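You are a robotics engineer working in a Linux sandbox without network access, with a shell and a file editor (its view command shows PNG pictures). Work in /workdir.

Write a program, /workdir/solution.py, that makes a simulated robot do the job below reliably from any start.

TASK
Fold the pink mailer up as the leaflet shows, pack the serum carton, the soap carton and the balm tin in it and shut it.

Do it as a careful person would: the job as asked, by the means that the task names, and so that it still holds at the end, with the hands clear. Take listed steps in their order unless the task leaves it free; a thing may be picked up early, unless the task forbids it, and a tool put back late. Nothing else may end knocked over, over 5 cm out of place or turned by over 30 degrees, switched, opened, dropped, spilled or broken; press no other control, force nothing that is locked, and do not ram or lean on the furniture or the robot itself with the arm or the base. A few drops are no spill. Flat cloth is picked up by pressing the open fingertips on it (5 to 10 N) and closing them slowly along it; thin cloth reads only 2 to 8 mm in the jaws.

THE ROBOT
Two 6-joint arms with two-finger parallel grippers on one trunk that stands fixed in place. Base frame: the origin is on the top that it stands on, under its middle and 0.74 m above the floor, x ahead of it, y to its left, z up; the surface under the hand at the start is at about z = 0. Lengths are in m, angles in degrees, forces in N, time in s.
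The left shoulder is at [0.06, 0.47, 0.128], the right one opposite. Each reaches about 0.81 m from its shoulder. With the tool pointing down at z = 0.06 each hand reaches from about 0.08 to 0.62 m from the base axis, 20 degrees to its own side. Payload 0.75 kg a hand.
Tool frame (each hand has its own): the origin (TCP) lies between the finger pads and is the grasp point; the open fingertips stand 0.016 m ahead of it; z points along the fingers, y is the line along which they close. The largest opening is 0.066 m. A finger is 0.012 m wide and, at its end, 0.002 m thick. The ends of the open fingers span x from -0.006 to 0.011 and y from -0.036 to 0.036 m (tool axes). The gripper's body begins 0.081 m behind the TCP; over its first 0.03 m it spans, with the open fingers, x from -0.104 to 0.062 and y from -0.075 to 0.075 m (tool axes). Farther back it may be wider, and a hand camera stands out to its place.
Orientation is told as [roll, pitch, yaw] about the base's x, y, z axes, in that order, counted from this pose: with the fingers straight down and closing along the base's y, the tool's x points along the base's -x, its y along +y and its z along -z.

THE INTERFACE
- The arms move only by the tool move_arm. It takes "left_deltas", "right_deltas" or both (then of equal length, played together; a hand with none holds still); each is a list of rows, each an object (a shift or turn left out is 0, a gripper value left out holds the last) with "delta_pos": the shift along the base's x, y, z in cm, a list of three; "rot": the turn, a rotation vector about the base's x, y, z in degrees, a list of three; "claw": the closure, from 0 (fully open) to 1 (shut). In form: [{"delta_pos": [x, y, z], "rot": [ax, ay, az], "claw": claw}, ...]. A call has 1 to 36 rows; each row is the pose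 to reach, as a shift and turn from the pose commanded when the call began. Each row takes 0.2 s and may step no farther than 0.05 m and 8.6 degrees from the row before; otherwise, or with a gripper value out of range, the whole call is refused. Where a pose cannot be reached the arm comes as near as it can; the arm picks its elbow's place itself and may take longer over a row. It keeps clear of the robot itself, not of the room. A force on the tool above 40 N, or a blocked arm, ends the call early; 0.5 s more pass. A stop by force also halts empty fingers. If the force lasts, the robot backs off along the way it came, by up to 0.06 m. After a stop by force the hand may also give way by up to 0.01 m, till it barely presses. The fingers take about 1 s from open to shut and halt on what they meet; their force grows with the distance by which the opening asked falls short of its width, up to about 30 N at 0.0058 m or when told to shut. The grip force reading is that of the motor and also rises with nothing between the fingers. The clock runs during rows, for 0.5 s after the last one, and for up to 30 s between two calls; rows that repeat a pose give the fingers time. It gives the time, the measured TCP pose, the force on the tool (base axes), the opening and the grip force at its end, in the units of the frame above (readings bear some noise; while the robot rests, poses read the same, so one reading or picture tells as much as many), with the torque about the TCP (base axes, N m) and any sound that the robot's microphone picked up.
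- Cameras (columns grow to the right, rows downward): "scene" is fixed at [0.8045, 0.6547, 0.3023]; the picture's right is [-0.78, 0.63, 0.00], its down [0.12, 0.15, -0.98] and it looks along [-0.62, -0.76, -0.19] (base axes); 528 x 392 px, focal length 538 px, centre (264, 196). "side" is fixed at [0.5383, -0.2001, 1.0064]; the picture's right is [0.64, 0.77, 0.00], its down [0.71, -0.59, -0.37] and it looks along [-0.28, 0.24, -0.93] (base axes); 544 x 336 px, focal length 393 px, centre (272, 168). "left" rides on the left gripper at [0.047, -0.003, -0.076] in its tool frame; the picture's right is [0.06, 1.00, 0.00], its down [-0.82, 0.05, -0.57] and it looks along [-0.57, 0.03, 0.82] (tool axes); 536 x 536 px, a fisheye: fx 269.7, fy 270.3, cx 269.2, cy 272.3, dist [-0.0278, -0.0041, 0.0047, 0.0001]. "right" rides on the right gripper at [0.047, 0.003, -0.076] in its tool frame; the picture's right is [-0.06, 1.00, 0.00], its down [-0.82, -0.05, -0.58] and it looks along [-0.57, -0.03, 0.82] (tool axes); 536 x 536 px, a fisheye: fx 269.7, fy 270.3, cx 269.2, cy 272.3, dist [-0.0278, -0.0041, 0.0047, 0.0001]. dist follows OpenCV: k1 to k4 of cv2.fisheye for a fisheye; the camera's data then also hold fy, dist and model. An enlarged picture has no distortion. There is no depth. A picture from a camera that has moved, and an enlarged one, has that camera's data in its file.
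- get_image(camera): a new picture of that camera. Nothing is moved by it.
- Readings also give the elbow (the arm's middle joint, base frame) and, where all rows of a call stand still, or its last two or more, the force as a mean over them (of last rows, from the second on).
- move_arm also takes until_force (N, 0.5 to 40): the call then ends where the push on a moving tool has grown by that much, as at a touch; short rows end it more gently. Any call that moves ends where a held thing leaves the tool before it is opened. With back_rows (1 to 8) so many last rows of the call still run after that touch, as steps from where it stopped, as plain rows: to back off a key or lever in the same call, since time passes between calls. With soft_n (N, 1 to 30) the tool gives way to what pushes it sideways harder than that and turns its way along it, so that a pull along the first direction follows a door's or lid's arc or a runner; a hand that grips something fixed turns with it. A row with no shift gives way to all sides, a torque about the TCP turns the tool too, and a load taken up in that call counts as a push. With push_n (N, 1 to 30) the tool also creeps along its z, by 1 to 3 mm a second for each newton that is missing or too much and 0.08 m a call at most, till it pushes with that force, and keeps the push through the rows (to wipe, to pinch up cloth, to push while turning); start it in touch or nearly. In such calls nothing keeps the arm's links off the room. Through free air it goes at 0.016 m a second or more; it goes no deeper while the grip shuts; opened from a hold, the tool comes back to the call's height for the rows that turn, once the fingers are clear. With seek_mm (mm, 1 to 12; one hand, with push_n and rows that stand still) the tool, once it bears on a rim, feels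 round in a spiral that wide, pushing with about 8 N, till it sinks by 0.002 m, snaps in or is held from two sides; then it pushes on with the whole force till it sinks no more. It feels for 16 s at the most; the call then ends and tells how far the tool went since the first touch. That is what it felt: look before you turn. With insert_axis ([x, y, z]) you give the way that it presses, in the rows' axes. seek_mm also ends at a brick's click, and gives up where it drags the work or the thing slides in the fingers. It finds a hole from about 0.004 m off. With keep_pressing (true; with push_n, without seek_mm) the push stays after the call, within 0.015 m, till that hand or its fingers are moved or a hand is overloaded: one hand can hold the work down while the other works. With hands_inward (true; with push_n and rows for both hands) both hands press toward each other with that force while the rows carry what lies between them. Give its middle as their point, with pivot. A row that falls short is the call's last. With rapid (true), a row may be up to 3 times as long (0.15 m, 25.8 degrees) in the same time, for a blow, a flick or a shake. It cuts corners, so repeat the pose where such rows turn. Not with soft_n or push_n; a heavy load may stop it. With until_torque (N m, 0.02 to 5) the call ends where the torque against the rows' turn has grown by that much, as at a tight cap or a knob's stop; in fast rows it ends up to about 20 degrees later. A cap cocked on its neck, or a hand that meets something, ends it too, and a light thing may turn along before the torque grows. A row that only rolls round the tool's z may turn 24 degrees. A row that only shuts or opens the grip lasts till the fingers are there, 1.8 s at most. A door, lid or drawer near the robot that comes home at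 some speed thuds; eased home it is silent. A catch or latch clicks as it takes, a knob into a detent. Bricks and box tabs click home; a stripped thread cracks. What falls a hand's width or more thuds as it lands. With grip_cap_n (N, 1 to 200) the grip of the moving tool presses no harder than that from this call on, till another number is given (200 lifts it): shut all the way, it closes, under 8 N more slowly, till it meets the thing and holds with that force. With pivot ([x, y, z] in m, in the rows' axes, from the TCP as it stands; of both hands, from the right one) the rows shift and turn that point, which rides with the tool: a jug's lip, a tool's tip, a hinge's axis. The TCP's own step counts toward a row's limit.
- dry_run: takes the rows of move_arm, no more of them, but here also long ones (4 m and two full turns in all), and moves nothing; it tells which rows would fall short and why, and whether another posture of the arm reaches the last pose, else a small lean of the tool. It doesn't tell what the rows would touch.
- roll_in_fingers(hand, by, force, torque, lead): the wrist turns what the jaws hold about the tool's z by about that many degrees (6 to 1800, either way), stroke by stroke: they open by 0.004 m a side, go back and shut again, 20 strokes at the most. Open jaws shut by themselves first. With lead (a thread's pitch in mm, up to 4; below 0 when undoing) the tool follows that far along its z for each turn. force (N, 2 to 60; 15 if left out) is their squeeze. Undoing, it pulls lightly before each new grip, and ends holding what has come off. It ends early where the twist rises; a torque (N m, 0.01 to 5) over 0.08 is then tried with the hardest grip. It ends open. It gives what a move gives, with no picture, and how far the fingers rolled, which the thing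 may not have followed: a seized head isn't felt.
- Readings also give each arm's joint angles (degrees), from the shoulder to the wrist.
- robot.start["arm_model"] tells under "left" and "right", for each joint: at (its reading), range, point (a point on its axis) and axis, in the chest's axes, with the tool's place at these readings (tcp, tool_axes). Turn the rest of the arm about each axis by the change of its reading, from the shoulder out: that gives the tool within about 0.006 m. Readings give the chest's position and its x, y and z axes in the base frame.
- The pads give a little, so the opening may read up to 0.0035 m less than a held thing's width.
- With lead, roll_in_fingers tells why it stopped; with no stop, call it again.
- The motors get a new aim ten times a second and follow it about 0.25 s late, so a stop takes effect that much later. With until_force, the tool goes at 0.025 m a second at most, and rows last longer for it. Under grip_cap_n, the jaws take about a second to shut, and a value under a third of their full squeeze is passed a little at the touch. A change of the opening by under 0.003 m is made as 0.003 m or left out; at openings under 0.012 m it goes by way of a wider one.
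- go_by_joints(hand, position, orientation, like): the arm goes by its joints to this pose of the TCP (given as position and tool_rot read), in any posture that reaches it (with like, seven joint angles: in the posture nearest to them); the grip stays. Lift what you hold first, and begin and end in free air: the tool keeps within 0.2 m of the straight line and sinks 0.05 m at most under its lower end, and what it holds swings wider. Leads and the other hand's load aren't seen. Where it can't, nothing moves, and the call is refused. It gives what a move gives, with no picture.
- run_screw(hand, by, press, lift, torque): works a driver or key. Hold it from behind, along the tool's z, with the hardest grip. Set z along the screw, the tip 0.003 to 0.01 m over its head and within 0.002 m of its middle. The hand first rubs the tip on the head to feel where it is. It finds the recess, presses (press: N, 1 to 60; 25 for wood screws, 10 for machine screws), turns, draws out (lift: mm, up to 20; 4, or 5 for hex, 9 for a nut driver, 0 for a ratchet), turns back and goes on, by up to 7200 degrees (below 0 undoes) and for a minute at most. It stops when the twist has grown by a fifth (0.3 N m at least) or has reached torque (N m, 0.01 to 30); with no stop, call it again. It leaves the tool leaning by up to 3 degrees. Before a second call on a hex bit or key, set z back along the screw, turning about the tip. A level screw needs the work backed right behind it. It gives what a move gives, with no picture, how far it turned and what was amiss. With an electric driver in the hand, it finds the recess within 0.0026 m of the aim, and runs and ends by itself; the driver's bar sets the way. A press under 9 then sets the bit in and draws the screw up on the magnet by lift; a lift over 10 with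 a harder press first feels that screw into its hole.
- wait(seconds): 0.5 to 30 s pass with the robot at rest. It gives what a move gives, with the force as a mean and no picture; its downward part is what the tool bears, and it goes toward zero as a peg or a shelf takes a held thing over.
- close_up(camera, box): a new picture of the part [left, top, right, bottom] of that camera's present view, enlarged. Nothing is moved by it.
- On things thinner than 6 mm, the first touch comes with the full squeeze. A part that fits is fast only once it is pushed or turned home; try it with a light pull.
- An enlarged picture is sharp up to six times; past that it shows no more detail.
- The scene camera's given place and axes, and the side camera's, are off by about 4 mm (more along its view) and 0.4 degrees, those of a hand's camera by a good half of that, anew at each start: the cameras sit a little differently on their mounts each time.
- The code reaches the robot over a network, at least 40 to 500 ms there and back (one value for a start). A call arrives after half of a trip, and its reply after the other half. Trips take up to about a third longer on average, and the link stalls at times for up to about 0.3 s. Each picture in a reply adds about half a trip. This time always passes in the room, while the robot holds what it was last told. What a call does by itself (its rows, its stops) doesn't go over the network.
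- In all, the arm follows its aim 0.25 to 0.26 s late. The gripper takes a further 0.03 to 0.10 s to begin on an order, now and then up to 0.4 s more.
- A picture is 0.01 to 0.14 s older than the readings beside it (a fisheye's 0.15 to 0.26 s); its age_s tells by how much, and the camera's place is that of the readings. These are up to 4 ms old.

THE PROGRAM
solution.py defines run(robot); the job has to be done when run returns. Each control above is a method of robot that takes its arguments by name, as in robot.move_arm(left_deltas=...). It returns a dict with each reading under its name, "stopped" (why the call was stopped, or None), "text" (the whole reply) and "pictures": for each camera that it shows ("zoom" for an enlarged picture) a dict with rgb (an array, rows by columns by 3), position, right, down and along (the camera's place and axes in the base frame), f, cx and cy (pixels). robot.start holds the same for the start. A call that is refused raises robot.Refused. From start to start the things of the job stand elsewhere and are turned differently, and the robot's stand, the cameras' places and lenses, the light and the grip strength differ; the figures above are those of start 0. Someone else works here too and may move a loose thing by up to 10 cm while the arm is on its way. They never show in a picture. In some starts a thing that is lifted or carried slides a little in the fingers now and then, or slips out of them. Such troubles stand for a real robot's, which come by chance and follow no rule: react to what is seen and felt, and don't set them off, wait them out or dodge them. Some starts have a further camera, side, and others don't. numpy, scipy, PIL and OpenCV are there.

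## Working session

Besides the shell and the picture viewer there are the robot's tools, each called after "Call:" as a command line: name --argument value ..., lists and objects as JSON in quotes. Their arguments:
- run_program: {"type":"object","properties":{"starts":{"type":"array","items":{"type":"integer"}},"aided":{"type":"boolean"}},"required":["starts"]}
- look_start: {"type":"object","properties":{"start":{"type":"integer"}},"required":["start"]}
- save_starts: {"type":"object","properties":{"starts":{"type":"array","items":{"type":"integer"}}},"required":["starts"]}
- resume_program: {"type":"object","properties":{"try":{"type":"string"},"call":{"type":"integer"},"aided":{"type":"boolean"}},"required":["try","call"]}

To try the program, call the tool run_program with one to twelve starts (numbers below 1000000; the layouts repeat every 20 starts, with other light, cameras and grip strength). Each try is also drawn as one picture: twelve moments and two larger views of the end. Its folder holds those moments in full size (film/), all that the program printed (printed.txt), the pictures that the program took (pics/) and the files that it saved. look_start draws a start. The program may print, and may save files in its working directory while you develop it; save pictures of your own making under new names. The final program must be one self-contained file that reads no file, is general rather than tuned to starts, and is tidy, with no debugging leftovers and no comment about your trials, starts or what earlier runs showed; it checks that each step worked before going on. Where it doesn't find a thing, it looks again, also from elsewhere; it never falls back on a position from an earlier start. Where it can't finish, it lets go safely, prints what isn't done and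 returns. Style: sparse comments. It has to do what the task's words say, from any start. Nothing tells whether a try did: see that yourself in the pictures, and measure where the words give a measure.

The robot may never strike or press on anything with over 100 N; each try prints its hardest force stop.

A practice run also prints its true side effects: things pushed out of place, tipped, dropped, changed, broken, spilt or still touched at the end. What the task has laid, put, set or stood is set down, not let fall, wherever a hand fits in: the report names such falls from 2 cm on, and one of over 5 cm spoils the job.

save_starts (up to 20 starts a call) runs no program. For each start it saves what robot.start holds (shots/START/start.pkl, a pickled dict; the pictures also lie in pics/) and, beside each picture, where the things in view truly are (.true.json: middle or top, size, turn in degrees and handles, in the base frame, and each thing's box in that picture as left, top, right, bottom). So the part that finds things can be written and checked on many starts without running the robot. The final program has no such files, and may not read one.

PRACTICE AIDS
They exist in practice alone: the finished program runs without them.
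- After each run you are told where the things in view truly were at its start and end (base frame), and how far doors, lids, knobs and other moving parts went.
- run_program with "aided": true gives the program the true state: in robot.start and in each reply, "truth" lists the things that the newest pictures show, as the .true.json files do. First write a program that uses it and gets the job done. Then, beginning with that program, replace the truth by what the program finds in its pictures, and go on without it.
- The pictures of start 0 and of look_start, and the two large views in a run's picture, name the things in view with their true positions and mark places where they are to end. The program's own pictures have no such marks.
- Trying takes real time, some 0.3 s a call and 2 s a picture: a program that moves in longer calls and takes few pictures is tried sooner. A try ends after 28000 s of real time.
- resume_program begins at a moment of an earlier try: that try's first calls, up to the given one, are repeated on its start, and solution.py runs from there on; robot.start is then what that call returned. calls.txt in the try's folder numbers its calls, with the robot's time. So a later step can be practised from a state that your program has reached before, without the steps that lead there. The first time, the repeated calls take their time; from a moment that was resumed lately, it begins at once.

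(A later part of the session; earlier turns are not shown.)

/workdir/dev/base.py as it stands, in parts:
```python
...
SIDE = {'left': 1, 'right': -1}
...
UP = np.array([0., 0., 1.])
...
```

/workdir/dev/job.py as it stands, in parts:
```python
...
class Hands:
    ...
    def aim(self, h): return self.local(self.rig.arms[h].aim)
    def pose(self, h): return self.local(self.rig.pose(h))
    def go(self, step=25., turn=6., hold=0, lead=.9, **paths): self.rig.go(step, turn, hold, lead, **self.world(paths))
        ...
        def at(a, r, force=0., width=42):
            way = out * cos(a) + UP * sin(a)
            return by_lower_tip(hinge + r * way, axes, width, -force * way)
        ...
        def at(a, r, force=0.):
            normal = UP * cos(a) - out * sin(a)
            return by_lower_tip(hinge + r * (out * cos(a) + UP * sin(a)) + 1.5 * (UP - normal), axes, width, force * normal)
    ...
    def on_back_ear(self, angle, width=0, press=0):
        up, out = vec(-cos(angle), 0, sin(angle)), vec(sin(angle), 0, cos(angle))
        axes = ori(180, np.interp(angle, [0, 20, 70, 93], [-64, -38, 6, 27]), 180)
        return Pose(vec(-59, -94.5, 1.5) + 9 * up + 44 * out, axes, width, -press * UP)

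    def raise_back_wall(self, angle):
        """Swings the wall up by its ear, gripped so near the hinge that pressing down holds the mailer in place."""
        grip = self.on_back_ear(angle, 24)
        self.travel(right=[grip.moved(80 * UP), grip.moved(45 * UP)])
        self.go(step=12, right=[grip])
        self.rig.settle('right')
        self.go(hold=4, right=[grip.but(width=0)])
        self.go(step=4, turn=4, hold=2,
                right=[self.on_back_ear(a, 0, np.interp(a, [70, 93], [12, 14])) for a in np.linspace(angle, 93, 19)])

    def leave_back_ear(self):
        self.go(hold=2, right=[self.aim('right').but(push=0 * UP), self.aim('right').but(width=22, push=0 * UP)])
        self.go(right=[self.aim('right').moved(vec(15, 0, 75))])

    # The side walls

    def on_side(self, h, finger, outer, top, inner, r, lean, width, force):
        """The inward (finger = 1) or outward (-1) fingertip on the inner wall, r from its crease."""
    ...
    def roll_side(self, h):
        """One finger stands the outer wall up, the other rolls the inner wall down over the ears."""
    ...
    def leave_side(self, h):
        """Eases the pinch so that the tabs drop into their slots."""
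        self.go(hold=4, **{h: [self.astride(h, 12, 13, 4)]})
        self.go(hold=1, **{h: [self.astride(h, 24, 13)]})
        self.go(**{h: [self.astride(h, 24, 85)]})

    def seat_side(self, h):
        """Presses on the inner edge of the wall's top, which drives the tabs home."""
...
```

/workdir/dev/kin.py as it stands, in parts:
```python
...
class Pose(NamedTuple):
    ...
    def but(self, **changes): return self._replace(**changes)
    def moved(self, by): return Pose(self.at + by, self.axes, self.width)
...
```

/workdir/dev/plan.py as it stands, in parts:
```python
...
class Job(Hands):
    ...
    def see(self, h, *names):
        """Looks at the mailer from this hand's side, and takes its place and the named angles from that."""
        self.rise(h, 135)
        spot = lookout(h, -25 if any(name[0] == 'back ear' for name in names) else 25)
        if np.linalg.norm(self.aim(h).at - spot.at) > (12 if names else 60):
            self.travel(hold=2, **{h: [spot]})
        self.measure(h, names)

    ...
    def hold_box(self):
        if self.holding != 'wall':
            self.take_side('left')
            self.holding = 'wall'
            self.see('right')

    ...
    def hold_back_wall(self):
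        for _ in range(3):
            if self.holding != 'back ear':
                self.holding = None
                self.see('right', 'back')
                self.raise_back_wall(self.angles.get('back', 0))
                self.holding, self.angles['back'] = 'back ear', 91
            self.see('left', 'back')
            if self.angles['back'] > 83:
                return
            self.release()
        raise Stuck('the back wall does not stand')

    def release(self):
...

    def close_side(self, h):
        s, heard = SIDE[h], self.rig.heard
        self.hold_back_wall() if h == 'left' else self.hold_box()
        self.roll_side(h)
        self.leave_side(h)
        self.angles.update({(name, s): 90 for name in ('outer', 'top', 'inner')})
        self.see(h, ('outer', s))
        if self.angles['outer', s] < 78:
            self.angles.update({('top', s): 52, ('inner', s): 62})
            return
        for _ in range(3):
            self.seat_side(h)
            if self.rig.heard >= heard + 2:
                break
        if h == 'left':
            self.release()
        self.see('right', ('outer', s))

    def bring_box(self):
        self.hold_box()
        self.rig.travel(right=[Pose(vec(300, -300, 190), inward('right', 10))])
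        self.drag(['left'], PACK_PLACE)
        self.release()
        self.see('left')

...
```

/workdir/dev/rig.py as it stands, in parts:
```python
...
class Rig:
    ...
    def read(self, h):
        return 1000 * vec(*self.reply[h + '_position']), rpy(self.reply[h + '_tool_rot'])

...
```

```bash
cd /workdir; for s in 24 25 26 31; do echo == $s; ./tr "'064_start$s',0,9999,only='close_side',full=False" | grep -v "settle\|rise\|land" | sed 's/|R.*w[12]\.[0-9]//' | grep "=\|STOP\|CLICK" | cut -c1-200 | sed -n 2,24p; done
```

```text
== 24
221 close_side/hold_back_wall/raise_back_wall:684  back=92
227 close_side/roll_side:740 |L [10 117 55] d[1.7 -1.2 3.9] F[-2 2 0] P[0 -1 1] w50.3 to+=62 ou+=62
228 close_side/roll_side:741 |L [10 85 70] d[1.9 2.6 1.5] F[0 10 2] P[0 -3 0] w50.7 to+=35 in+=27 ou+=86 wi+=-5
229 close_side/roll_side:742 |L [13 76 62] d[5. 0.7 5.9] F[0 7 4] P[0 -2 0] w58.5 to+=41 in+=38
230 close_side/roll_side/along_side:592 |L [12 84 33] d[3.6 2.5 -1.8] F[-2 3 3] P[0 3 -3] w37.8  in+=63 to+=79 wi+=-1
231 close_side/roll_side:744 |L [8 82 8] d[-0.5 1.4 -6.5] F[1 -2 0] P[0 0 -3] w38.2 in+=76 ou+=88 baea+=90
232 close_side/roll_side:745 |L [5 94 4] d[-3. -0.8 -9.4] F[2 -8 0] P[0 0 -5] w8.2 ou+=90 in+=111 to+=69
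234 close_side/leave_side:750 |L [8 98 7] d[-0.4 3. -6.3] F[-1 -1 -1] P[0 0 0] w23.8 in+=107
246 close_side/seat_side:759 |L [14 91 66] d[-0.4 -0.1 1.2] F[1 -2 25] P[0 0 -20] w0.0 to+=71 in+=105
256 close_side/release/leave_back_ear:688 |R [-15 -94 7] d[1. 0.8 -1. ] F[0 0 1] P[0 0 0] w21.8 in+=56 to+=46 ou+=51 baea+=85
272 close_side/hold_back_wall/raise_back_wall:684  M[-4. 2.9 1.8] baea-=87 baea+=88
278 close_side/roll_side:739 |L [10 173 52] d[2. 0.4 1. ] F[0 -1 1] P[0 0 0] w50.3 ou+=49
279 close_side/roll_side:740 |L [8 117 55] d[0.4 -1.1 3.5] F[-2 3 0] P[0 -1 1] w50.3 to+=49
280 close_side/roll_side:741 |L [15 86 68] d[6.7 3.4 -0.4] F[0 12 3] P[0 -3 0] w51.1 M[3.7 -4.8 -1.6] to+=39 baea-=90 in+=63 ou+=78 wi+=-3
282 close_side/roll_side/along_side:592 |L [15 79 43] d[6.6 -3.1 8.2] F[1 2 2] P[0 3 -3] w39.0  M[4.7 -5. -2.2] in+=113 to+=18 ou+=84 wi+=-1 STOP stopped in row 8 (left hand): the held thing left the 
283 close_side/roll_side/along_side:592 |L [13 80 43] d[5.4 -1.3 8.1] F[-1 3 1] P[0 3 -3] w38.6  M[4.3 -4.8 -1.9] in+=99 to+=34
284 close_side/roll_side:744 |L [13 77 36] d[4.6 -3.9 20.6] F[1 3 12] P[0 0 -3] w38.6 M[4.2 -4.8 -1.9] in+=108 to+=30
285 close_side/roll_side:745 |L [10 84 36] d[2.2 -11. 22.6] F[3 -10 8] P[0 0 -5] w21.1 M[3.2 -3.5 -1.2] in+=142 to+=10 ou+=90 baea+=90
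286 close_side/leave_side:749 |L [9 90 35] d[1.3 -4.9 21.7] F[0 1 1] P[0 0 -4] w9.7  M[2.7 -2.8 -1. ] to+=50 in+=126 wi+=5 STOP stopped in row 5 (left hand): the held thing left the tool; 
287 close_side/leave_side:749 |L [9 91 30] d[1. -3.9 17.3] F[0 3 1] P[0 0 -4] w12.5  M[3. -2.8 -0.7] in+=120 to+=56
288 close_side/leave_side:750 |L [9 91 30] d[1.2 -4.1 17.2] F[-1 1 0] P[0 0 0] w24.6 M[3. -2.8 -0.7] in+=112 to+=54 baea-=89
289 close_side/leave_side:751 |L [11 90 96] d[2.8 -5.3 10.6] F[0 0 -2] P[0 0 0] w24.2 M[2.7 -2.2 -0.5] in+=80 to+=31 ou+=52
301 close_side/roll_side:741 |L [12 85 69] d[3.6 1.9 1.1] F[0 8 1] P[0 -3 0] w50.7 M[1.9 -3.6 -1.1] to+=29 in+=85 ou+=82
== 25
219 close_side/hold_back_wall/raise_back_wall:684  back=92
225 close_side/roll_side:740 |L [9 116 54] d[1.2 -1.8 2.6] F[0 2 1] P[0 -1 1] w49.1 to+=63 in+=35 ou+=59
226 close_side/roll_side:741 |L [13 86 69] d[4.9 3. 1.2] F[-1 9 1] P[0 -3 0] w49.5 M[2. -1.7 -1.3] to+=36 in+=30 ou+=84 wi+=-4
227 close_side/roll_side:742 |L [14 76 61] d[5.6 0.4 4.5] F[0 5 2] P[0 -2 0] w59.2 M[2.7 -2.4 -1.5] to+=45 in+=38 baea-=91 ou+=86
228 close_side/roll_side/along_side:592 |L [12 83 35] d[3.7 1.4 0.1] F[-1 2 3] P[0 3 -3] w38.1  M[2.8 -2.4 -1.5] in+=74 to+=68 baea+=90 wi+=-1
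229 close_side/roll_side:744 |L [8 83 9] d[-0.1 2.1 -6.3] F[-1 0 1] P[0 0 -3] w38.1 M[2.8 -2.4 -1.5] in+=87 ou+=88
230 close_side/roll_side:745 |L [3 93 3] d[-5. -1.5 -9.5] F[2 -8 0] P[0 0 -5] w8.1 ou+=90 in+=111 baea-=90
232 close_side/leave_side:750 |L [7 98 7] d[-1.4 3.2 -5.6] F[0 -1 -2] P[0 0 0] w23.8 in+=108
233 close_side/leave_side:751 |L [9 95 82] d[0.8 0.3 -2.5] F[1 0 -1] P[0 0 0] w23.5 to+=70
243 close_side/seat_side:759 |L [13 90 66] d[-1.3 -0.8 1.2] F[3 -3 26] P[0 0 -20] w0.0 in+=106
250 close_side/seat_side:759 |L [15 91 66] d[0.6 -0.2 0.8] F[1 -2 23] P[0 0 -20] w0.0 to+=75 in+=92
251 close_side/seat_side:760 |L [15 91 90] d[1. 0. -0.] F[-2 5 0] P[0 0 0] w0.0 in+=89
252 close_side/seat_side:756 |L [15 91 90] d[1. -0.1 0.5] F[-3 5 0] P[0 0 0] w0.0 in+=86
253 close_side/seat_side:757 |L [15 91 70] d[0.8 0.5 -1.9] F[3 -4 -1] P[0 0 0] w0.0 in+=84
257 close_side/seat_side:759 |L [14 90 65] d[0.2 -0.5 0.3] F[1 -1 19] P[0 0 -20] w0.0 to+=79 in+=68
259 close_side/release/leave_back_ear:688 |R [-13 -94 6] d[1.7 0.6 -1.8] F[0 0 0] P[0 0 0] w21.8 in+=56 to+=46 ou+=50 baea+=86
275 close_side/hold_back_wall/raise_back_wall:684  M[-6.6 2. 2.8] baea-=86 baea+=88
283 close_side/roll_side:741 |L [16 86 69] d[8.1 3.7 0.8] F[-1 12 2] P[0 -3 0] w50.4 M[3.6 -4.9 -1.9] to+=37 baea-=90 in+=62 ou+=79 wi+=-3
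285 close_side/roll_side/along_side:592 |L [15 79 43] d[6.7 -2.7 7.6] F[1 -1 2] P[0 3 -3] w36.5  M[3.6 -4.9 -2. ] in+=124 to+=8 ou+=86 wi+=-1 STOP stopped in row 8 (left hand): the held thing left the
286 close_side/roll_side/along_side:592 |L [15 80 42] d[6.8 -1.6 7.1] F[1 -3 3] P[0 3 -3] w36.7  M[3.6 -4.9 -1.9] in+=105 to+=30
287 close_side/roll_side:744 |L [14 78 37] d[6.2 -2.4 21.8] F[0 4 14] P[0 0 -3] w37.4 M[3.6 -4.9 -2. ] in+=108
288 close_side/roll_side:745 |L [10 86 37] d[2. -9. 23.6] F[2 -5 8] P[0 0 -5] w20.9 in+=141 to+=10 ou+=90 baea-=88 front=86
289 close_side/leave_side:749 |L [10 92 34] d[1.7 -3.1 21.4] F[0 1 0] P[0 0 -4] w18.3  to+=52 in+=116 wi+=5 STOP stopped in row 5 (left hand): the held thing left the tool; 
== 26
224 close_side/hold_back_wall/raise_back_wall:684  M[2.3 2.6 0.5] baea-=88 back=92
230 close_side/roll_side:740 |L [9 118 54] d[1.3 -0.2 3.1] F[-1 3 1] P[0 -1 1] w50.2 to+=64 ou+=62 wi+=-2
231 close_side/roll_side:741 |L [11 84 69] d[3.1 0.9 1.1] F[-1 9 2] P[0 -3 0] w50.9 to+=38 in+=25 baea-=90 ou+=86 wi+=-4
232 close_side/roll_side:742 |L [12 77 61] d[4.4 0.8 4.8] F[-1 7 3] P[0 -2 0] w58.2 to+=46 in+=35
233 close_side/roll_side/along_side:592 |L [11 84 34] d[3.2 1.9 -1.5] F[-2 2 3] P[0 3 -3] w37.8  M[2. -2.1 -1.3] in+=66 to+=78 baea+=90 wi+=-1
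234 close_side/roll_side:744 |L [7 79 11] d[-1.3 -1.2 -4. ] F[0 -2 2] P[0 0 -3] w37.8 M[2. -2.1 -1.3] in+=74 ou+=88 frea+=89
235 close_side/roll_side:745 |L [3 93 4] d[-4.9 -2.2 -8.7] F[2 -9 0] P[0 0 -5] w8.6 ou+=90 in+=111 to+=69
237 close_side/leave_side:750 |L [6 97 9] d[-2.2 1.7 -3.8] F[1 -3 -1] P[0 0 0] w24.3 in+=107
247 close_side/seat_side:759 |L [15 91 66] d[0.6 0.5 1. ] F[3 -6 22] P[0 0 -20] w0.0 to+=75 in+=94
248 close_side/seat_side:760 |L [16 91 91] d[1.5 -0.4 0.8] F[-4 4 0] P[0 0 0] w0.0 in+=91
249 close_side/seat_side:756 |L [16 91 91] d[1.6 -0.5 0.9] F[-3 5 -2] P[0 0 0] w0.0 in+=88
250 close_side/seat_side:757 |L [16 90 71] d[1.6 -1.2 -1.2] F[3 -5 0] P[0 0 0] w0.0 in+=85
254 close_side/seat_side:759 |L [14 91 66] d[-0.2 0.2 0.9] F[2 -4 24] P[0 0 -20] w0.0 to+=79 in+=72
256 close_side/seat_side:756 |L [14 90 93] d[0. -1.1 3. ] F[-1 1 0] P[0 0 0] w0.0 to+=77
257 close_side/seat_side:757 |L [14 91 70] d[0.4 -0.3 -1.6] F[3 -5 1] P[0 0 0] w0.0 to+=75
259 close_side/seat_side:759 |L [14 92 66] d[-0.2 1.2 0.8] F[3 -4 24] P[0 0 -20] w0.0 to+=79 in+=60 ou+=87
260 close_side/seat_side:760 |L [14 92 91] d[0.3 0.7 0.9] F[-2 4 -1] P[0 0 0] w0.0 in+=58
261 close_side/release/leave_back_ear:688 |R [-15 -95 7] d[2.9 0.2 -1.6] F[1 0 1] P[0 0 0] w21.8 in+=56 to+=48 ou+=50 baea+=86
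275 close_side/hold_back_wall/raise_back_wall:684  M[-1.7 3. 0.7] baea-=89 baea+=88
283 close_side/roll_side:741 |L [18 87 68] d[9.5 4.3 -0.1] F[-1 12 2] P[0 -3 0] w49.9 M[4.6 -4.3 -2.7] to+=37 baea-=92 in+=64 ou+=79 wi+=-3
285 close_side/roll_side/along_side:592 |L [16 78 44] d[7.5 -3.2 8.9] F[2 -1 10] P[0 3 -3] w40.6  M[5.4 -4.9 -2.9] in+=120 to+=9 ou+=84 wi+=-1
286 close_side/roll_side:744 |L [15 77 38] d[7.4 -3.4 22.6] F[-1 3 1] P[0 0 -3] w34.9  M[5.4 -4.9 -2.9] in+=136 to+=-0 ou+=88 wi+=2 STOP stopped in row 8 (left hand): the held thing left the tool; 
287 close_side/roll_side:744 |L [16 77 37] d[8.4 -3.1 21.6] F[2 2 14] P[0 0 -3] w36.8  M[5.6 -5.6 -3.3] in+=106 to+=32 ou+=86
== 31
224 close_side/hold_back_wall/raise_back_wall:684  M[-0.1 -2.8 0.2] back=92
230 close_side/roll_side:740 |L [10 117 55] d[2.2 -1.4 3.7] F[-2 3 2] P[0 -1 1] w49.8 to+=56 ou+=70 in+=28 wi+=-2
231 close_side/roll_side:741 |L [11 85 70] d[2.6 2. 2. ] F[-1 11 3] P[0 -3 0] w50.4 to+=37 in+=24 ou+=87 wi+=-5
232 close_side/roll_side:742 |L [13 77 62] d[5.2 1.1 5.6] F[-2 9 4] P[0 -2 0] w58.2 to+=43 in+=37
233 close_side/roll_side/along_side:592 |L [13 84 31] d[4.7 2.5 -4.4] F[0 0 2] P[0 3 -3] w37.5  in+=66 to+=77 ou+=88 frea+=92
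234 close_side/roll_side:744 |L [8 82 9] d[-0.3 1. -6.5] F[2 -2 2] P[0 0 -3] w37.8 in+=75
235 close_side/roll_side:745 |L [7 95 3] d[-1.4 0. -9.7] F[0 -7 0] P[0 0 -5] w8.1 in+=111 frea+=90 baea+=90 to+=69
237 close_side/leave_side:750 |L [6 98 6] d[-2.1 2.7 -6.9] F[1 -2 -2] P[0 0 0] w23.7 in+=107
238 close_side/leave_side:751 |L [9 95 82] d[1.4 0. -3. ] F[0 1 -1] P[0 0 0] w23.7 to+=65 in+=76 wi+=-1
244 close_side/seat_side:756 |L [14 92 90] d[-0.1 1.4 0.1] F[-2 4 -1] P[0 0 0] w0.0 to+=62 in+=67
245 close_side/seat_side:757 |L [15 90 70] d[0.5 -0.5 -2.1] F[3 -5 -1] P[0 0 0] w0.0 to+=60
249 close_side/seat_side:759 |L [14 92 64] d[-0.2 0.8 -0.7] F[3 -4 25] P[0 0 -20] w0.0 to+=78 in+=51 ou+=85
250 close_side/seat_side:760 |L [15 90 93] d[0.9 -1. 3.4] F[0 1 0] P[0 0 0] w0.0 in+=60 to+=44 ou+=51
252 close_side/seat_side:757 |L [14 90 72] d[0.1 -0.5 -0.3] F[3 -5 1] P[0 0 0] w0.0 in+=68 to+=47 ou+=49
253 close_side/seat_side:759 |L [14 90 65] d[0.2 -1. 0.2] F[4 -6 23] P[0 0 -20] w0.0 in+=78 to+=43
254 close_side/seat_side:760 |L [14 91 92] d[-0. 0.1 2.3] F[-2 3 -1] P[0 0 0] w0.0 in+=62
256 close_side/seat_side:757 |L [14 91 71] d[-0.3 -0.3 -1. ] F[2 -6 0] P[0 0 0] w0.0 in+=70 to+=47 ou+=45
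260 close_side/seat_side:759 |L [14 94 64] d[-0.1 2.6 -0.6] F[-1 -2 21] P[0 0 -20] w0.0 in+=75 frea+=83 to+=50 ou+=35
261 close_side/seat_side:760 |L [15 90 88] d[1.2 -0.7 -1.9] F[0 0 1] P[0 0 0] w0.0 in+=62 to+=44 ou+=40
262 close_side/release/leave_back_ear:688 |R [-14 -92 5] d[1.5 -0.9 -2.8] F[0 -1 1] P[0 0 0] w21.6 M[-0.6 10.3 1. ] front=88
285 close_side/roll_side:740 |L [10 116 55] d[2. -1.7 4. ] F[-1 1 1] P[0 -1 1] w48.9 ou+=49 frea+=85
286 close_side/roll_side:741 |L [15 86 70] d[6.7 3.5 1.9] F[-1 12 4] P[0 -3 0] w49.5 M[3.1 -2.6 -1.8] to+=33 baea-=92 in+=64 ou+=82 frea+=89 wi+=-3
288 close_side/roll_side/along_side:592 |L [12 82 36] d[3.9 0.5 1.1] F[-1 1 5] P[0 3 -3] w38.4  M[3.4 -3.4 -2.1] in+=98 to+=41 ou+=86 wi+=-1
```

```bash
cd /workdir/dev; python3 - <<'E'
j=open('job.py').read()
a=j.index("        self.go(step=4, turn=4, hold=2,\n");b=j.index("    def leave_back_ear(")
j=j[:a]+'''        self.go(step=4, turn=4, hold=2,
                right=[self.on_back_ear(a, 0, np.interp(a, [70, 93], [12, 14])) for a in np.linspace(angle, 93, 16)])
        # The ears now stand on the floor and the wall leans in, where it would jam the side wall.
        height = self.pose('right').at[2] + 3.3
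        for _ in range(6):
            short = height - self.pose('right').at[2]
            if short > .6:
                self.go(hold=1, right=[self.aim('right').moved(.8 * short * UP).but(push=self.aim('right').push)])

'''+j[b:]
open('job.py','w').write(j)
p=open('plan.py').read()
a=p.index("    def close_side(");b=p.index("    def bring_box(")
p=p[:a]+'''    def close_side(self, h):
        s, heard = SIDE[h], self.rig.heard
        walls = [(name, s) for name in ('outer', 'top', 'inner')]
        for _ in range(3):
            self.hold_back_wall() if h == 'left' else self.hold_box()
            self.roll_side(h)
            self.leave_side(h)
            self.angles.update(zip(walls, (90, 76, 104)))
            self.see(h, *walls)
            if self.angles[walls[0]] > 78 and sum(map(self.angles.get, walls)) > 255:
                for _ in range(2):
                    if self.rig.heard < heard + 2:
                        self.seat_side(h)
            if self.rig.heard >= heard + 2:
                self.angles.update(dict.fromkeys(walls, 90))
                break
        if h == 'left':
            self.release()
        self.see('right', walls[0])

'''+p[b:]
p=p.replace("self.holding, self.angles['back'] = 'back ear', 91","self.holding, self.angles['back'] = 'back ear', 88")
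open('plan.py','w').write(p)
E
cd ..; ./mk "aided=('measure','find')"; python3 dev/sim.py 2>&1 | tail -1
```

```text
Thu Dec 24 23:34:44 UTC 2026
dry ok 354 calls 767 s
```

Call:
run_program --starts '[24,26,29,31,35]' --aided true

```text
start 24: the program ran to its end; ended at 861 s after 504 calls; force stops 0; side effects: none; picture: runs/065_start24/film.png
truly, at the start (base frame, m): pink mailer middle [0.277, -0.128, 0.002], turned 93.0 degrees; serum carton middle [0.198, 0.23, 0.024], turned 88.0 degrees; pink mailer inside top [0.273, -0.128, 0.003], turned 93.0 degrees; soap carton middle [0.268, 0.228, 0.02], turned 81.0 degrees; balm tin middle [0.341, 0.213, 0.02], turned 85.0 degrees; order board middle [0.27, 0.224, 0.005], turned 85.0 degrees; pink mailer right outer wall middle [0.27, 0.001, 0.002], turned to -0.0 degrees (shut 90.0, open 0.0); pink mailer right front ear middle [0.358, -0.001, 0.002], turned to -0.0 degrees (shut 90.0, open 0.0); pink mailer right wall top middle [0.268, 0.035, 0.002], turned to 0.0 degrees (shut 90.0, open 0.0); pink mailer front wall middle [0.366, -0.122, 0.002], turned to 0.0 degrees (shut 90.0, open 0.0); pink mailer right back ear middle [0.182, -0.012, 0.002], turned to 0.0 degrees (shut 90.0, open 0.0); pink mailer right inner wall middle [0.266, 0.068, 0.002], turned to 0.0 degrees (shut 90.0, open 0.0); pink mailer back wall middle [0.188, -0.133, 0.002], turned to -0.0 degrees (shut 90.0, open 0.0); pink mailer right lid wing middle [0.093, -0.029, 0.002], turned to 0.0 degrees (shut 90.0, open 0.0); pink mailer left outer wall middle [0.285, -0.256, 0.002], turned to -0.0 degrees (shut 90.0, open 0.0); pink mailer lid middle [0.1, -0.138, 0.002], turned to -0.0 degrees (shut 90.0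, open 0.0)
truly, at the end (base frame, m): pink mailer middle [0.256, -0.012, 0.002], turned 92.0 degrees; serum carton middle [0.253, -0.062, 0.018], turned 1.0 degrees; pink mailer inside top [0.252, -0.012, 0.003], turned 92.0 degrees; soap carton middle [0.236, 0.032, 0.014], turned 2.0 degrees; balm tin middle [0.325, 0.186, 0.02], turned 81.0 degrees; pink mailer left wall top middle [0.26, -0.107, 0.062], turned to 91.3 degrees (shut 90.0, open 0.0); pink mailer right back ear middle [0.22, 0.082, 0.03], turned to 89.5 degrees (shut 90.0, open 0.0); pink mailer left outer wall middle [0.26, -0.11, 0.032], turned to 89.6 degrees (shut 90.0, open 0.0); pink mailer right wall top middle [0.252, 0.083, 0.063], turned to 81.9 degrees (shut 90.0, open 0.0); pink mailer left lid wing middle [0.259, -0.098, 0.038], turned to 92.8 degrees (shut 90.0, open 0.0); pink mailer left front ear middle [0.293, -0.105, 0.031], turned to 89.5 degrees (shut 90.0, open 0.0); pink mailer left inner wall middle [0.26, -0.103, 0.032], turned to 88.0 degrees (shut 90.0, open 0.0); pink mailer left back ear middle [0.228, -0.108, 0.03], turned to 89.5 degrees (shut 90.0, open 0.0); pink mailer right outer wall middle [0.252, 0.087, 0.032], turned to 89.6 degrees (shut 90.0, open 0.0); pink mailer right inner wall middle [0.253, 0.08, 0.033], turned to 97.3 degrees (shut 90.0, open 0.0); pink mailer right lid wing middle [0.253, 0.074, 0.038], turned to 92.6 degrees (shut 90.0, open 0.0)
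truly, parts that move: pink mailer right outer wall turns from 90 (shut) to 0 (open) degrees: -0 at the start, -0.1 to 90.6 on the way, 89.6 at the end; pink mailer right front ear turns from 90 (shut) to 0 (open) degrees: -0 at the start, -78.4 to 172 on the way, 89.5 at the end; pink mailer right wall top turns from 90 (shut) to 0 (open) degrees: 0 at the start, -0.2 to 98.3 on the way, 81.9 at the end; pink mailer front wall turns from 90 (shut) to 0 (open) degrees: 0 at the start, 0 to 161.1 on the way, 89.1 at the end; pink mailer right back ear turns from 90 (shut) to 0 (open) degrees: 0 at the start, 0 to 172 on the way, 89.5 at the end; pink mailer right inner wall turns from 90 (shut) to 0 (open) degrees: 0 at the start, 0 to 107.1 on the way, 97.3 at the end; pink mailer back wall turns from 90 (shut) to 0 (open) degrees: -0 at the start, -0 to 92.3 on the way, 91.2 at the end; pink mailer right lid wing turns from 90 (shut) to 0 (open) degrees: 0 at the start, -1 to 172 on the way, 92.6 at the end
calibrated 15 [ 270.6 -127.8    3.2] 0.93
DONE shut

start 26: the program ran to its end; ended at 942 s after 497 calls; force stops 0; side effects: none; picture: runs/065_start26/film.png
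truly, at the start (base frame, m): pink mailer middle [0.29, -0.096, 0.002], turned 80.0 degrees; serum carton middle [0.2, 0.242, 0.024], turned 76.0 degrees; pink mailer inside top [0.287, -0.095, 0.003], turned 80.0 degrees; soap carton middle [0.268, 0.225, 0.02], turned 69.0 degrees; balm tin middle [0.336, 0.196, 0.02], turned 73.0 degrees; order board middle [0.269, 0.221, 0.005], turned 73.0 degrees; pink mailer right inner wall middle [0.326, 0.097, 0.002], turned to 0.0 degrees (shut 90.0, open 0.0); pink mailer back wall middle [0.202, -0.08, 0.002], turned to -0.0 degrees (shut 90.0, open 0.0); pink mailer right outer wall middle [0.314, 0.031, 0.002], turned to -0.0 degrees (shut 90.0, open 0.0); pink mailer front wall middle [0.378, -0.112, 0.002], turned to 0.0 degrees (shut 90.0, open 0.0); pink mailer right wall top middle [0.32, 0.064, 0.002], turned to 0.0 degrees (shut 90.0, open 0.0); pink mailer right back ear middle [0.226, 0.039, 0.002], turned to 0.0 degrees (shut 90.0, open 0.0); pink mailer right front ear middle [0.399, 0.007, 0.002], turned to -0.0 degrees (shut 90.0, open 0.0); pink mailer left outer wall middle [0.267, -0.223, 0.002], turned to -0.0 degrees (shut 90.0, open 0.0); pink mailer lid middle [0.116, -0.064, 0.002], turned to -0.0 degrees (shut 90.0, open 0.0); pink mailer left back ear middle [0.182, -0.199, 0.002], turned to 0.0 degrees (shut 90.0, open 0.0)
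truly, at the end (base frame, m): pink mailer middle [0.25, -0.013, 0.002], turned 89.0 degrees; serum carton middle [0.247, -0.065, 0.018], turned -3.0 degrees; pink mailer inside top [0.246, -0.013, 0.003], turned 89.0 degrees; soap carton middle [0.232, 0.032, 0.014], turned -1.0 degrees; balm tin middle [0.27, -0.017, 0.014], turned 2.0 degrees; pink mailer left wall top middle [0.248, -0.108, 0.063], turned to 80.5 degrees (shut 90.0, open 0.0); pink mailer left outer wall middle [0.248, -0.111, 0.032], turned to 89.6 degrees (shut 90.0, open 0.0); pink mailer left lid wing middle [0.248, -0.099, 0.038], turned to 93.2 degrees (shut 90.0, open 0.0); pink mailer left front ear middle [0.281, -0.109, 0.031], turned to 89.5 degrees (shut 90.0, open 0.0); pink mailer left inner wall middle [0.248, -0.104, 0.034], turned to 98.7 degrees (shut 90.0, open 0.0); pink mailer right wall top middle [0.251, 0.082, 0.063], turned to 82.0 degrees (shut 90.0, open 0.0); pink mailer left back ear middle [0.216, -0.107, 0.03], turned to 89.5 degrees (shut 90.0, open 0.0); pink mailer right outer wall middle [0.251, 0.086, 0.032], turned to 89.6 degrees (shut 90.0, open 0.0); pink mailer right inner wall middle [0.251, 0.079, 0.033], turned to 97.3 degrees (shut 90.0, open 0.0); pink mailer right lid wing middle [0.251, 0.073, 0.038], turned to 93.1 degrees (shut 90.0, open 0.0); order board middle [0.269, 0.221, 0.005], turned 73.0 degrees
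truly, parts that move: pink mailer right inner wall turns from 90 (shut) to 0 (open) degrees: 0 at the start, 0 to 100.6 on the way, 97.3 at the end; pink mailer back wall turns from 90 (shut) to 0 (open) degrees: -0 at the start, -0 to 92.3 on the way, 91.2 at the end; pink mailer right outer wall turns from 90 (shut) to 0 (open) degrees: -0 at the start, -0.1 to 90.4 on the way, 89.6 at the end; pink mailer front wall turns from 90 (shut) to 0 (open) degrees: 0 at the start, 0 to 161.2 on the way, 89.2 at the end; pink mailer right wall top turns from 90 (shut) to 0 (open) degrees: 0 at the start, 0 to 98.2 on the way, 82 at the end; pink mailer right back ear turns from 90 (shut) to 0 (open) degrees: 0 at the start, 0 to 172 on the way, 89.5 at the end; pink mailer right front ear turns from 90 (shut) to 0 (open) degrees: -0 at the start, -78.6 to 172 on the way, 89.5 at the end; pink mailer left outer wall turns from 90 (shut) to 0 (open) degrees: -0 at the start, -0 to 90.4 on the way, 89.6 at the end
calibrated 14 [288.2 -97.9 -11.3] 0.69
DONE shut

start 29: the program ran to its end; ended at 1022 s after 500 calls; force stops 0; side effects: none; picture: runs/065_start29/film.png
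truly, at the start (base frame, m): pink mailer middle [0.249, -0.12, 0.002], turned 103.0 degrees; serum carton middle [0.197, 0.23, 0.024], turned 92.0 degrees; pink mailer inside top [0.245, -0.12, 0.003], turned 103.0 degrees; soap carton middle [0.267, 0.233, 0.02], turned 85.0 degrees; balm tin middle [0.341, 0.223, 0.02], turned 89.0 degrees; pink mailer front wall middle [0.336, -0.099, 0.002], turned to 0.0 degrees (shut 90.0, open 0.0); pink mailer right front ear middle [0.308, 0.018, 0.002], turned to -0.0 degrees (shut 90.0, open 0.0); pink mailer right outer wall middle [0.22, 0.006, 0.002], turned to -0.0 degrees (shut 90.0, open 0.0); pink mailer right wall top middle [0.213, 0.039, 0.002], turned to 0.0 degrees (shut 90.0, open 0.0); pink mailer left front ear middle [0.362, -0.218, 0.002], turned to -0.0 degrees (shut 90.0, open 0.0); pink mailer right inner wall middle [0.205, 0.072, 0.002], turned to 0.0 degrees (shut 90.0, open 0.0); order board middle [0.269, 0.229, 0.005], turned 89.0 degrees; pink mailer back wall middle [0.162, -0.14, 0.002], turned to -0.0 degrees (shut 90.0, open 0.0); pink mailer left outer wall middle [0.278, -0.245, 0.002], turned to -0.0 degrees (shut 90.0, open 0.0); pink mailer right back ear middle [0.136, -0.021, 0.002], turned to 0.0 degrees (shut 90.0, open 0.0); pink mailer left wall top middle [0.286, -0.278, 0.002], turned to 0.0 degrees (shut 90.0, open 0.0)
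truly, at the end (base frame, m): pink mailer middle [0.244, -0.017, 0.002], turned 87.0 degrees; serum carton middle [0.24, -0.069, 0.018], turned -3.0 degrees; pink mailer inside top [0.24, -0.017, 0.003], turned 87.0 degrees; soap carton middle [0.226, 0.029, 0.014], turned -2.0 degrees; balm tin middle [0.343, 0.261, 0.02], turned 90.0 degrees; pink mailer left wall top middle [0.24, -0.112, 0.062], turned to 91.8 degrees (shut 90.0, open 0.0); pink mailer left outer wall middle [0.24, -0.115, 0.032], turned to 89.6 degrees (shut 90.0, open 0.0); pink mailer left front ear middle [0.273, -0.113, 0.031], turned to 89.5 degrees (shut 90.0, open 0.0); pink mailer left lid wing middle [0.24, -0.102, 0.038], turned to 93.5 degrees (shut 90.0, open 0.0); pink mailer left inner wall middle [0.24, -0.108, 0.032], turned to 87.5 degrees (shut 90.0, open 0.0); pink mailer right wall top middle [0.248, 0.078, 0.063], turned to 83.1 degrees (shut 90.0, open 0.0); pink mailer left back ear middle [0.208, -0.11, 0.03], turned to 89.5 degrees (shut 90.0, open 0.0); pink mailer right outer wall middle [0.248, 0.082, 0.032], turned to 89.6 degrees (shut 90.0, open 0.0); pink mailer right inner wall middle [0.248, 0.074, 0.033], turned to 96.2 degrees (shut 90.0, open 0.0); pink mailer right lid wing middle [0.247, 0.069, 0.038], turned to 93.2 degrees (shut 90.0, open 0.0); order board middle [0.269, 0.229, 0.005], turned 89.0 degrees
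truly, parts that move: pink mailer front wall turns from 90 (shut) to 0 (open) degrees: 0 at the start, 0 to 161.2 on the way, 89.1 at the end; pink mailer right front ear turns from 90 (shut) to 0 (open) degrees: -0 at the start, -78.8 to 172 on the way, 89.5 at the end; pink mailer right outer wall turns from 90 (shut) to 0 (open) degrees: -0 at the start, -0.1 to 90.6 on the way, 89.6 at the end; pink mailer right wall top turns from 90 (shut) to 0 (open) degrees: 0 at the start, 0 to 98.2 on the way, 83.1 at the end; pink mailer left front ear turns from 90 (shut) to 0 (open) degrees: -0 at the start, -78.8 to 172 on the way, 89.5 at the end; pink mailer right inner wall turns from 90 (shut) to 0 (open) degrees: 0 at the start, -0.1 to 99.7 on the way, 96.2 at the end; pink mailer back wall turns from 90 (shut) to 0 (open) degrees: -0 at the start, -0 to 92.3 on the way, 91.2 at the end; pink mailer left outer wall turns from 90 (shut) to 0 (open) degrees: -0 at the start, -0.1 to 90.5 on the way, 89.6 at the end
calibrated 15 [ 247.5 -120.1   13. ] 0.6
DONE shut

start 31: the program ran to its end; ended at 785 s after 499 calls; force stops 0; side effects: none; picture: runs/065_start31/film.png
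truly, at the start (base frame, m): pink mailer middle [0.248, -0.105, 0.002], turned 95.0 degrees; serum carton middle [0.207, 0.242, 0.024], turned 75.0 degrees; pink mailer inside top [0.244, -0.106, 0.003], turned 95.0 degrees; soap carton middle [0.275, 0.225, 0.02], turned 68.0 degrees; balm tin middle [0.343, 0.195, 0.02], turned 72.0 degrees; pink mailer front wall middle [0.337, -0.098, 0.002], turned to 0.0 degrees (shut 90.0, open 0.0); pink mailer right front ear middle [0.325, 0.023, 0.002], turned to -0.0 degrees (shut 90.0, open 0.0); pink mailer right outer wall middle [0.237, 0.023, 0.002], turned to -0.0 degrees (shut 90.0, open 0.0); pink mailer left front ear middle [0.346, -0.219, 0.002], turned to -0.0 degrees (shut 90.0, open 0.0); pink mailer right wall top middle [0.234, 0.057, 0.002], turned to 0.0 degrees (shut 90.0, open 0.0); order board middle [0.276, 0.22, 0.005], turned 72.0 degrees; pink mailer right inner wall middle [0.231, 0.09, 0.002], turned to 0.0 degrees (shut 90.0, open 0.0); pink mailer left outer wall middle [0.259, -0.234, 0.002], turned to -0.0 degrees (shut 90.0, open 0.0); pink mailer back wall middle [0.158, -0.113, 0.002], turned to -0.0 degrees (shut 90.0, open 0.0); pink mailer right back ear middle [0.15, 0.008, 0.002], turned to 0.0 degrees (shut 90.0, open 0.0); pink mailer left wall top middle [0.261, -0.268, 0.002], turned to 0.0 degrees (shut 90.0, open 0.0)
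truly, at the end (base frame, m): pink mailer middle [0.242, -0.017, 0.002], turned 87.0 degrees; serum carton middle [0.239, -0.07, 0.018], turned -4.0 degrees; pink mailer inside top [0.238, -0.016, 0.003], turned 87.0 degrees; soap carton middle [0.228, 0.028, 0.014], turned -3.0 degrees; balm tin middle [0.267, -0.023, 0.014], turned -1.0 degrees; pink mailer left wall top middle [0.237, -0.112, 0.062], turned to 91.8 degrees (shut 90.0, open 0.0); pink mailer right back ear middle [0.216, 0.08, 0.03], turned to 89.5 degrees (shut 90.0, open 0.0); pink mailer left outer wall middle [0.237, -0.115, 0.032], turned to 89.6 degrees (shut 90.0, open 0.0); pink mailer left front ear middle [0.27, -0.114, 0.031], turned to 89.5 degrees (shut 90.0, open 0.0); pink mailer left lid wing middle [0.237, -0.103, 0.038], turned to 92.1 degrees (shut 90.0, open 0.0); pink mailer right wall top middle [0.248, 0.078, 0.063], turned to 81.7 degrees (shut 90.0, open 0.0); pink mailer left inner wall middle [0.237, -0.108, 0.032], turned to 87.5 degrees (shut 90.0, open 0.0); pink mailer left back ear middle [0.205, -0.11, 0.03], turned to 89.5 degrees (shut 90.0, open 0.0); pink mailer right outer wall middle [0.248, 0.082, 0.032], turned to 89.6 degrees (shut 90.0, open 0.0); pink mailer right inner wall middle [0.247, 0.075, 0.034], turned to 97.6 degrees (shut 90.0, open 0.0); pink mailer right lid wing middle [0.247, 0.069, 0.038], turned to 92.1 degrees (shut 90.0, open 0.0)
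truly, parts that move: pink mailer front wall turns from 90 (shut) to 0 (open) degrees: 0 at the start, 0 to 161.3 on the way, 89.2 at the end; pink mailer right front ear turns from 90 (shut) to 0 (open) degrees: -0 at the start, -78.9 to 172 on the way, 89.5 at the end; pink mailer right outer wall turns from 90 (shut) to 0 (open) degrees: -0 at the start, -0.1 to 90.6 on the way, 89.6 at the end; pink mailer left front ear turns from 90 (shut) to 0 (open) degrees: -0 at the start, -78.9 to 172 on the way, 89.5 at the end; pink mailer right wall top turns from 90 (shut) to 0 (open) degrees: 0 at the start, 0 to 98.4 on the way, 81.7 at the end; pink mailer right inner wall turns from 90 (shut) to 0 (open) degrees: 0 at the start, 0 to 109.8 on the way, 97.6 at the end; pink mailer left outer wall turns from 90 (shut) to 0 (open) degrees: -0 at the start, -0.1 to 90.4 on the way, 89.6 at the end; pink mailer back wall turns from 90 (shut) to 0 (open) degrees: -0 at the start, -0 to 92.3 on the way, 91.2 at the end
calibrated 15 [ 245.8 -106.8    5.2] 0.98
DONE shut

start 35: the program ran to its end; ended at 683 s after 378 calls; force stops 0; side effects: mailer right side is still touched; mailer right inner is still touched; picture: runs/065_start35/film.png
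truly, at the start (base frame, m): pink mailer middle [0.273, -0.128, 0.002], turned 82.0 degrees; serum carton middle [0.196, 0.228, 0.024], turned 103.0 degrees; pink mailer inside top [0.269, -0.128, 0.003], turned 82.0 degrees; soap carton middle [0.264, 0.243, 0.02], turned 96.0 degrees; balm tin middle [0.339, 0.248, 0.02], turned 100.0 degrees; pink mailer front wall middle [0.362, -0.141, 0.002], turned to 0.0 degrees (shut 90.0, open 0.0); pink mailer right front ear middle [0.378, -0.021, 0.002], turned to -0.0 degrees (shut 90.0, open 0.0); pink mailer right outer wall middle [0.292, -0.001, 0.002], turned to -0.0 degrees (shut 90.0, open 0.0); pink mailer right wall top middle [0.296, 0.033, 0.002], turned to 0.0 degrees (shut 90.0, open 0.0); pink mailer right inner wall middle [0.301, 0.066, 0.002], turned to 0.0 degrees (shut 90.0, open 0.0); pink mailer back wall middle [0.184, -0.116, 0.002], turned to -0.0 degrees (shut 90.0, open 0.0); pink mailer right back ear middle [0.203, 0.004, 0.002], turned to 0.0 degrees (shut 90.0, open 0.0); order board middle [0.267, 0.24, 0.005], turned 100.0 degrees; pink mailer left front ear middle [0.343, -0.261, 0.002], turned to -0.0 degrees (shut 90.0, open 0.0); pink mailer left outer wall middle [0.255, -0.256, 0.002], turned to -0.0 degrees (shut 90.0, open 0.0); pink mailer left wall top middle [0.25, -0.29, 0.002], turned to 0.0 degrees (shut 90.0, open 0.0)
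truly, at the end (base frame, m): pink mailer middle [0.272, -0.135, 0.002], turned 93.0 degrees; serum carton middle [0.196, 0.228, 0.024], turned 103.0 degrees; pink mailer inside top [0.268, -0.135, 0.003], turned 93.0 degrees; soap carton middle [0.264, 0.243, 0.02], turned 96.0 degrees; balm tin middle [0.339, 0.248, 0.02], turned 100.0 degrees; pink mailer right outer wall middle [0.267, -0.037, 0.032], turned to 89.6 degrees (shut 90.0, open 0.0); pink mailer right inner wall middle [0.267, -0.043, 0.032], turned to 87.4 degrees (shut 90.0, open 0.0); pink mailer right wall top middle [0.267, -0.04, 0.062], turned to 93.1 degrees (shut 90.0, open 0.0); pink mailer right front ear middle [0.3, -0.039, 0.031], turned to 89.5 degrees (shut 90.0, open 0.0); pink mailer right back ear middle [0.234, -0.042, 0.031], turned to 89.5 degrees (shut 90.0, open 0.0); pink mailer right lid wing middle [0.205, -0.028, 0.121], turned to -0.6 degrees (shut 90.0, open 0.0); pink mailer front wall middle [0.331, -0.132, 0.032], turned to 89.3 degrees (shut 90.0, open 0.0); pink mailer left inner wall middle [0.278, -0.267, 0.07], turned to 45.8 degrees (shut 90.0, open 0.0); pink mailer back wall middle [0.212, -0.138, 0.032], turned to 88.9 degrees (shut 90.0, open 0.0); pink mailer left lid wing middle [0.215, -0.247, 0.121], turned to 0.2 degrees (shut 90.0, open 0.0); pink mailer left wall top middle [0.278, -0.283, 0.041], turned to 41.1 degrees (shut 90.0, open 0.0)
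truly, parts that move: pink mailer front wall turns from 90 (shut) to 0 (open) degrees: 0 at the start, 0 to 161.2 on the way, 89.3 at the end; pink mailer right front ear turns from 90 (shut) to 0 (open) degrees: -0 at the start, -78.7 to 172 on the way, 89.5 at the end; pink mailer right outer wall turns from 90 (shut) to 0 (open) degrees: -0 at the start, -0.1 to 90.4 on the way, 89.6 at the end; pink mailer right wall top turns from 90 (shut) to 0 (open) degrees: 0 at the start, -0.6 to 93.9 on the way, 93.1 at the end; pink mailer right inner wall turns from 90 (shut) to 0 (open) degrees: 0 at the start, 0 to 104.4 on the way, 87.4 at the end; pink mailer back wall turns from 90 (shut) to 0 (open) degrees: -0 at the start, -0 to 92 on the way, 88.9 at the end; pink mailer right back ear turns from 90 (shut) to 0 (open) degrees: 0 at the start, -0.1 to 172 on the way, 89.5 at the end; pink mailer left front ear turns from 90 (shut) to 0 (open) degrees: -0 at the start, -78.7 to 172 on the way, 87.5 at the end
calibrated 15 [ 276.9 -125.7   -7.6] 0.99
STUCK in crease_side_right it did not take
```

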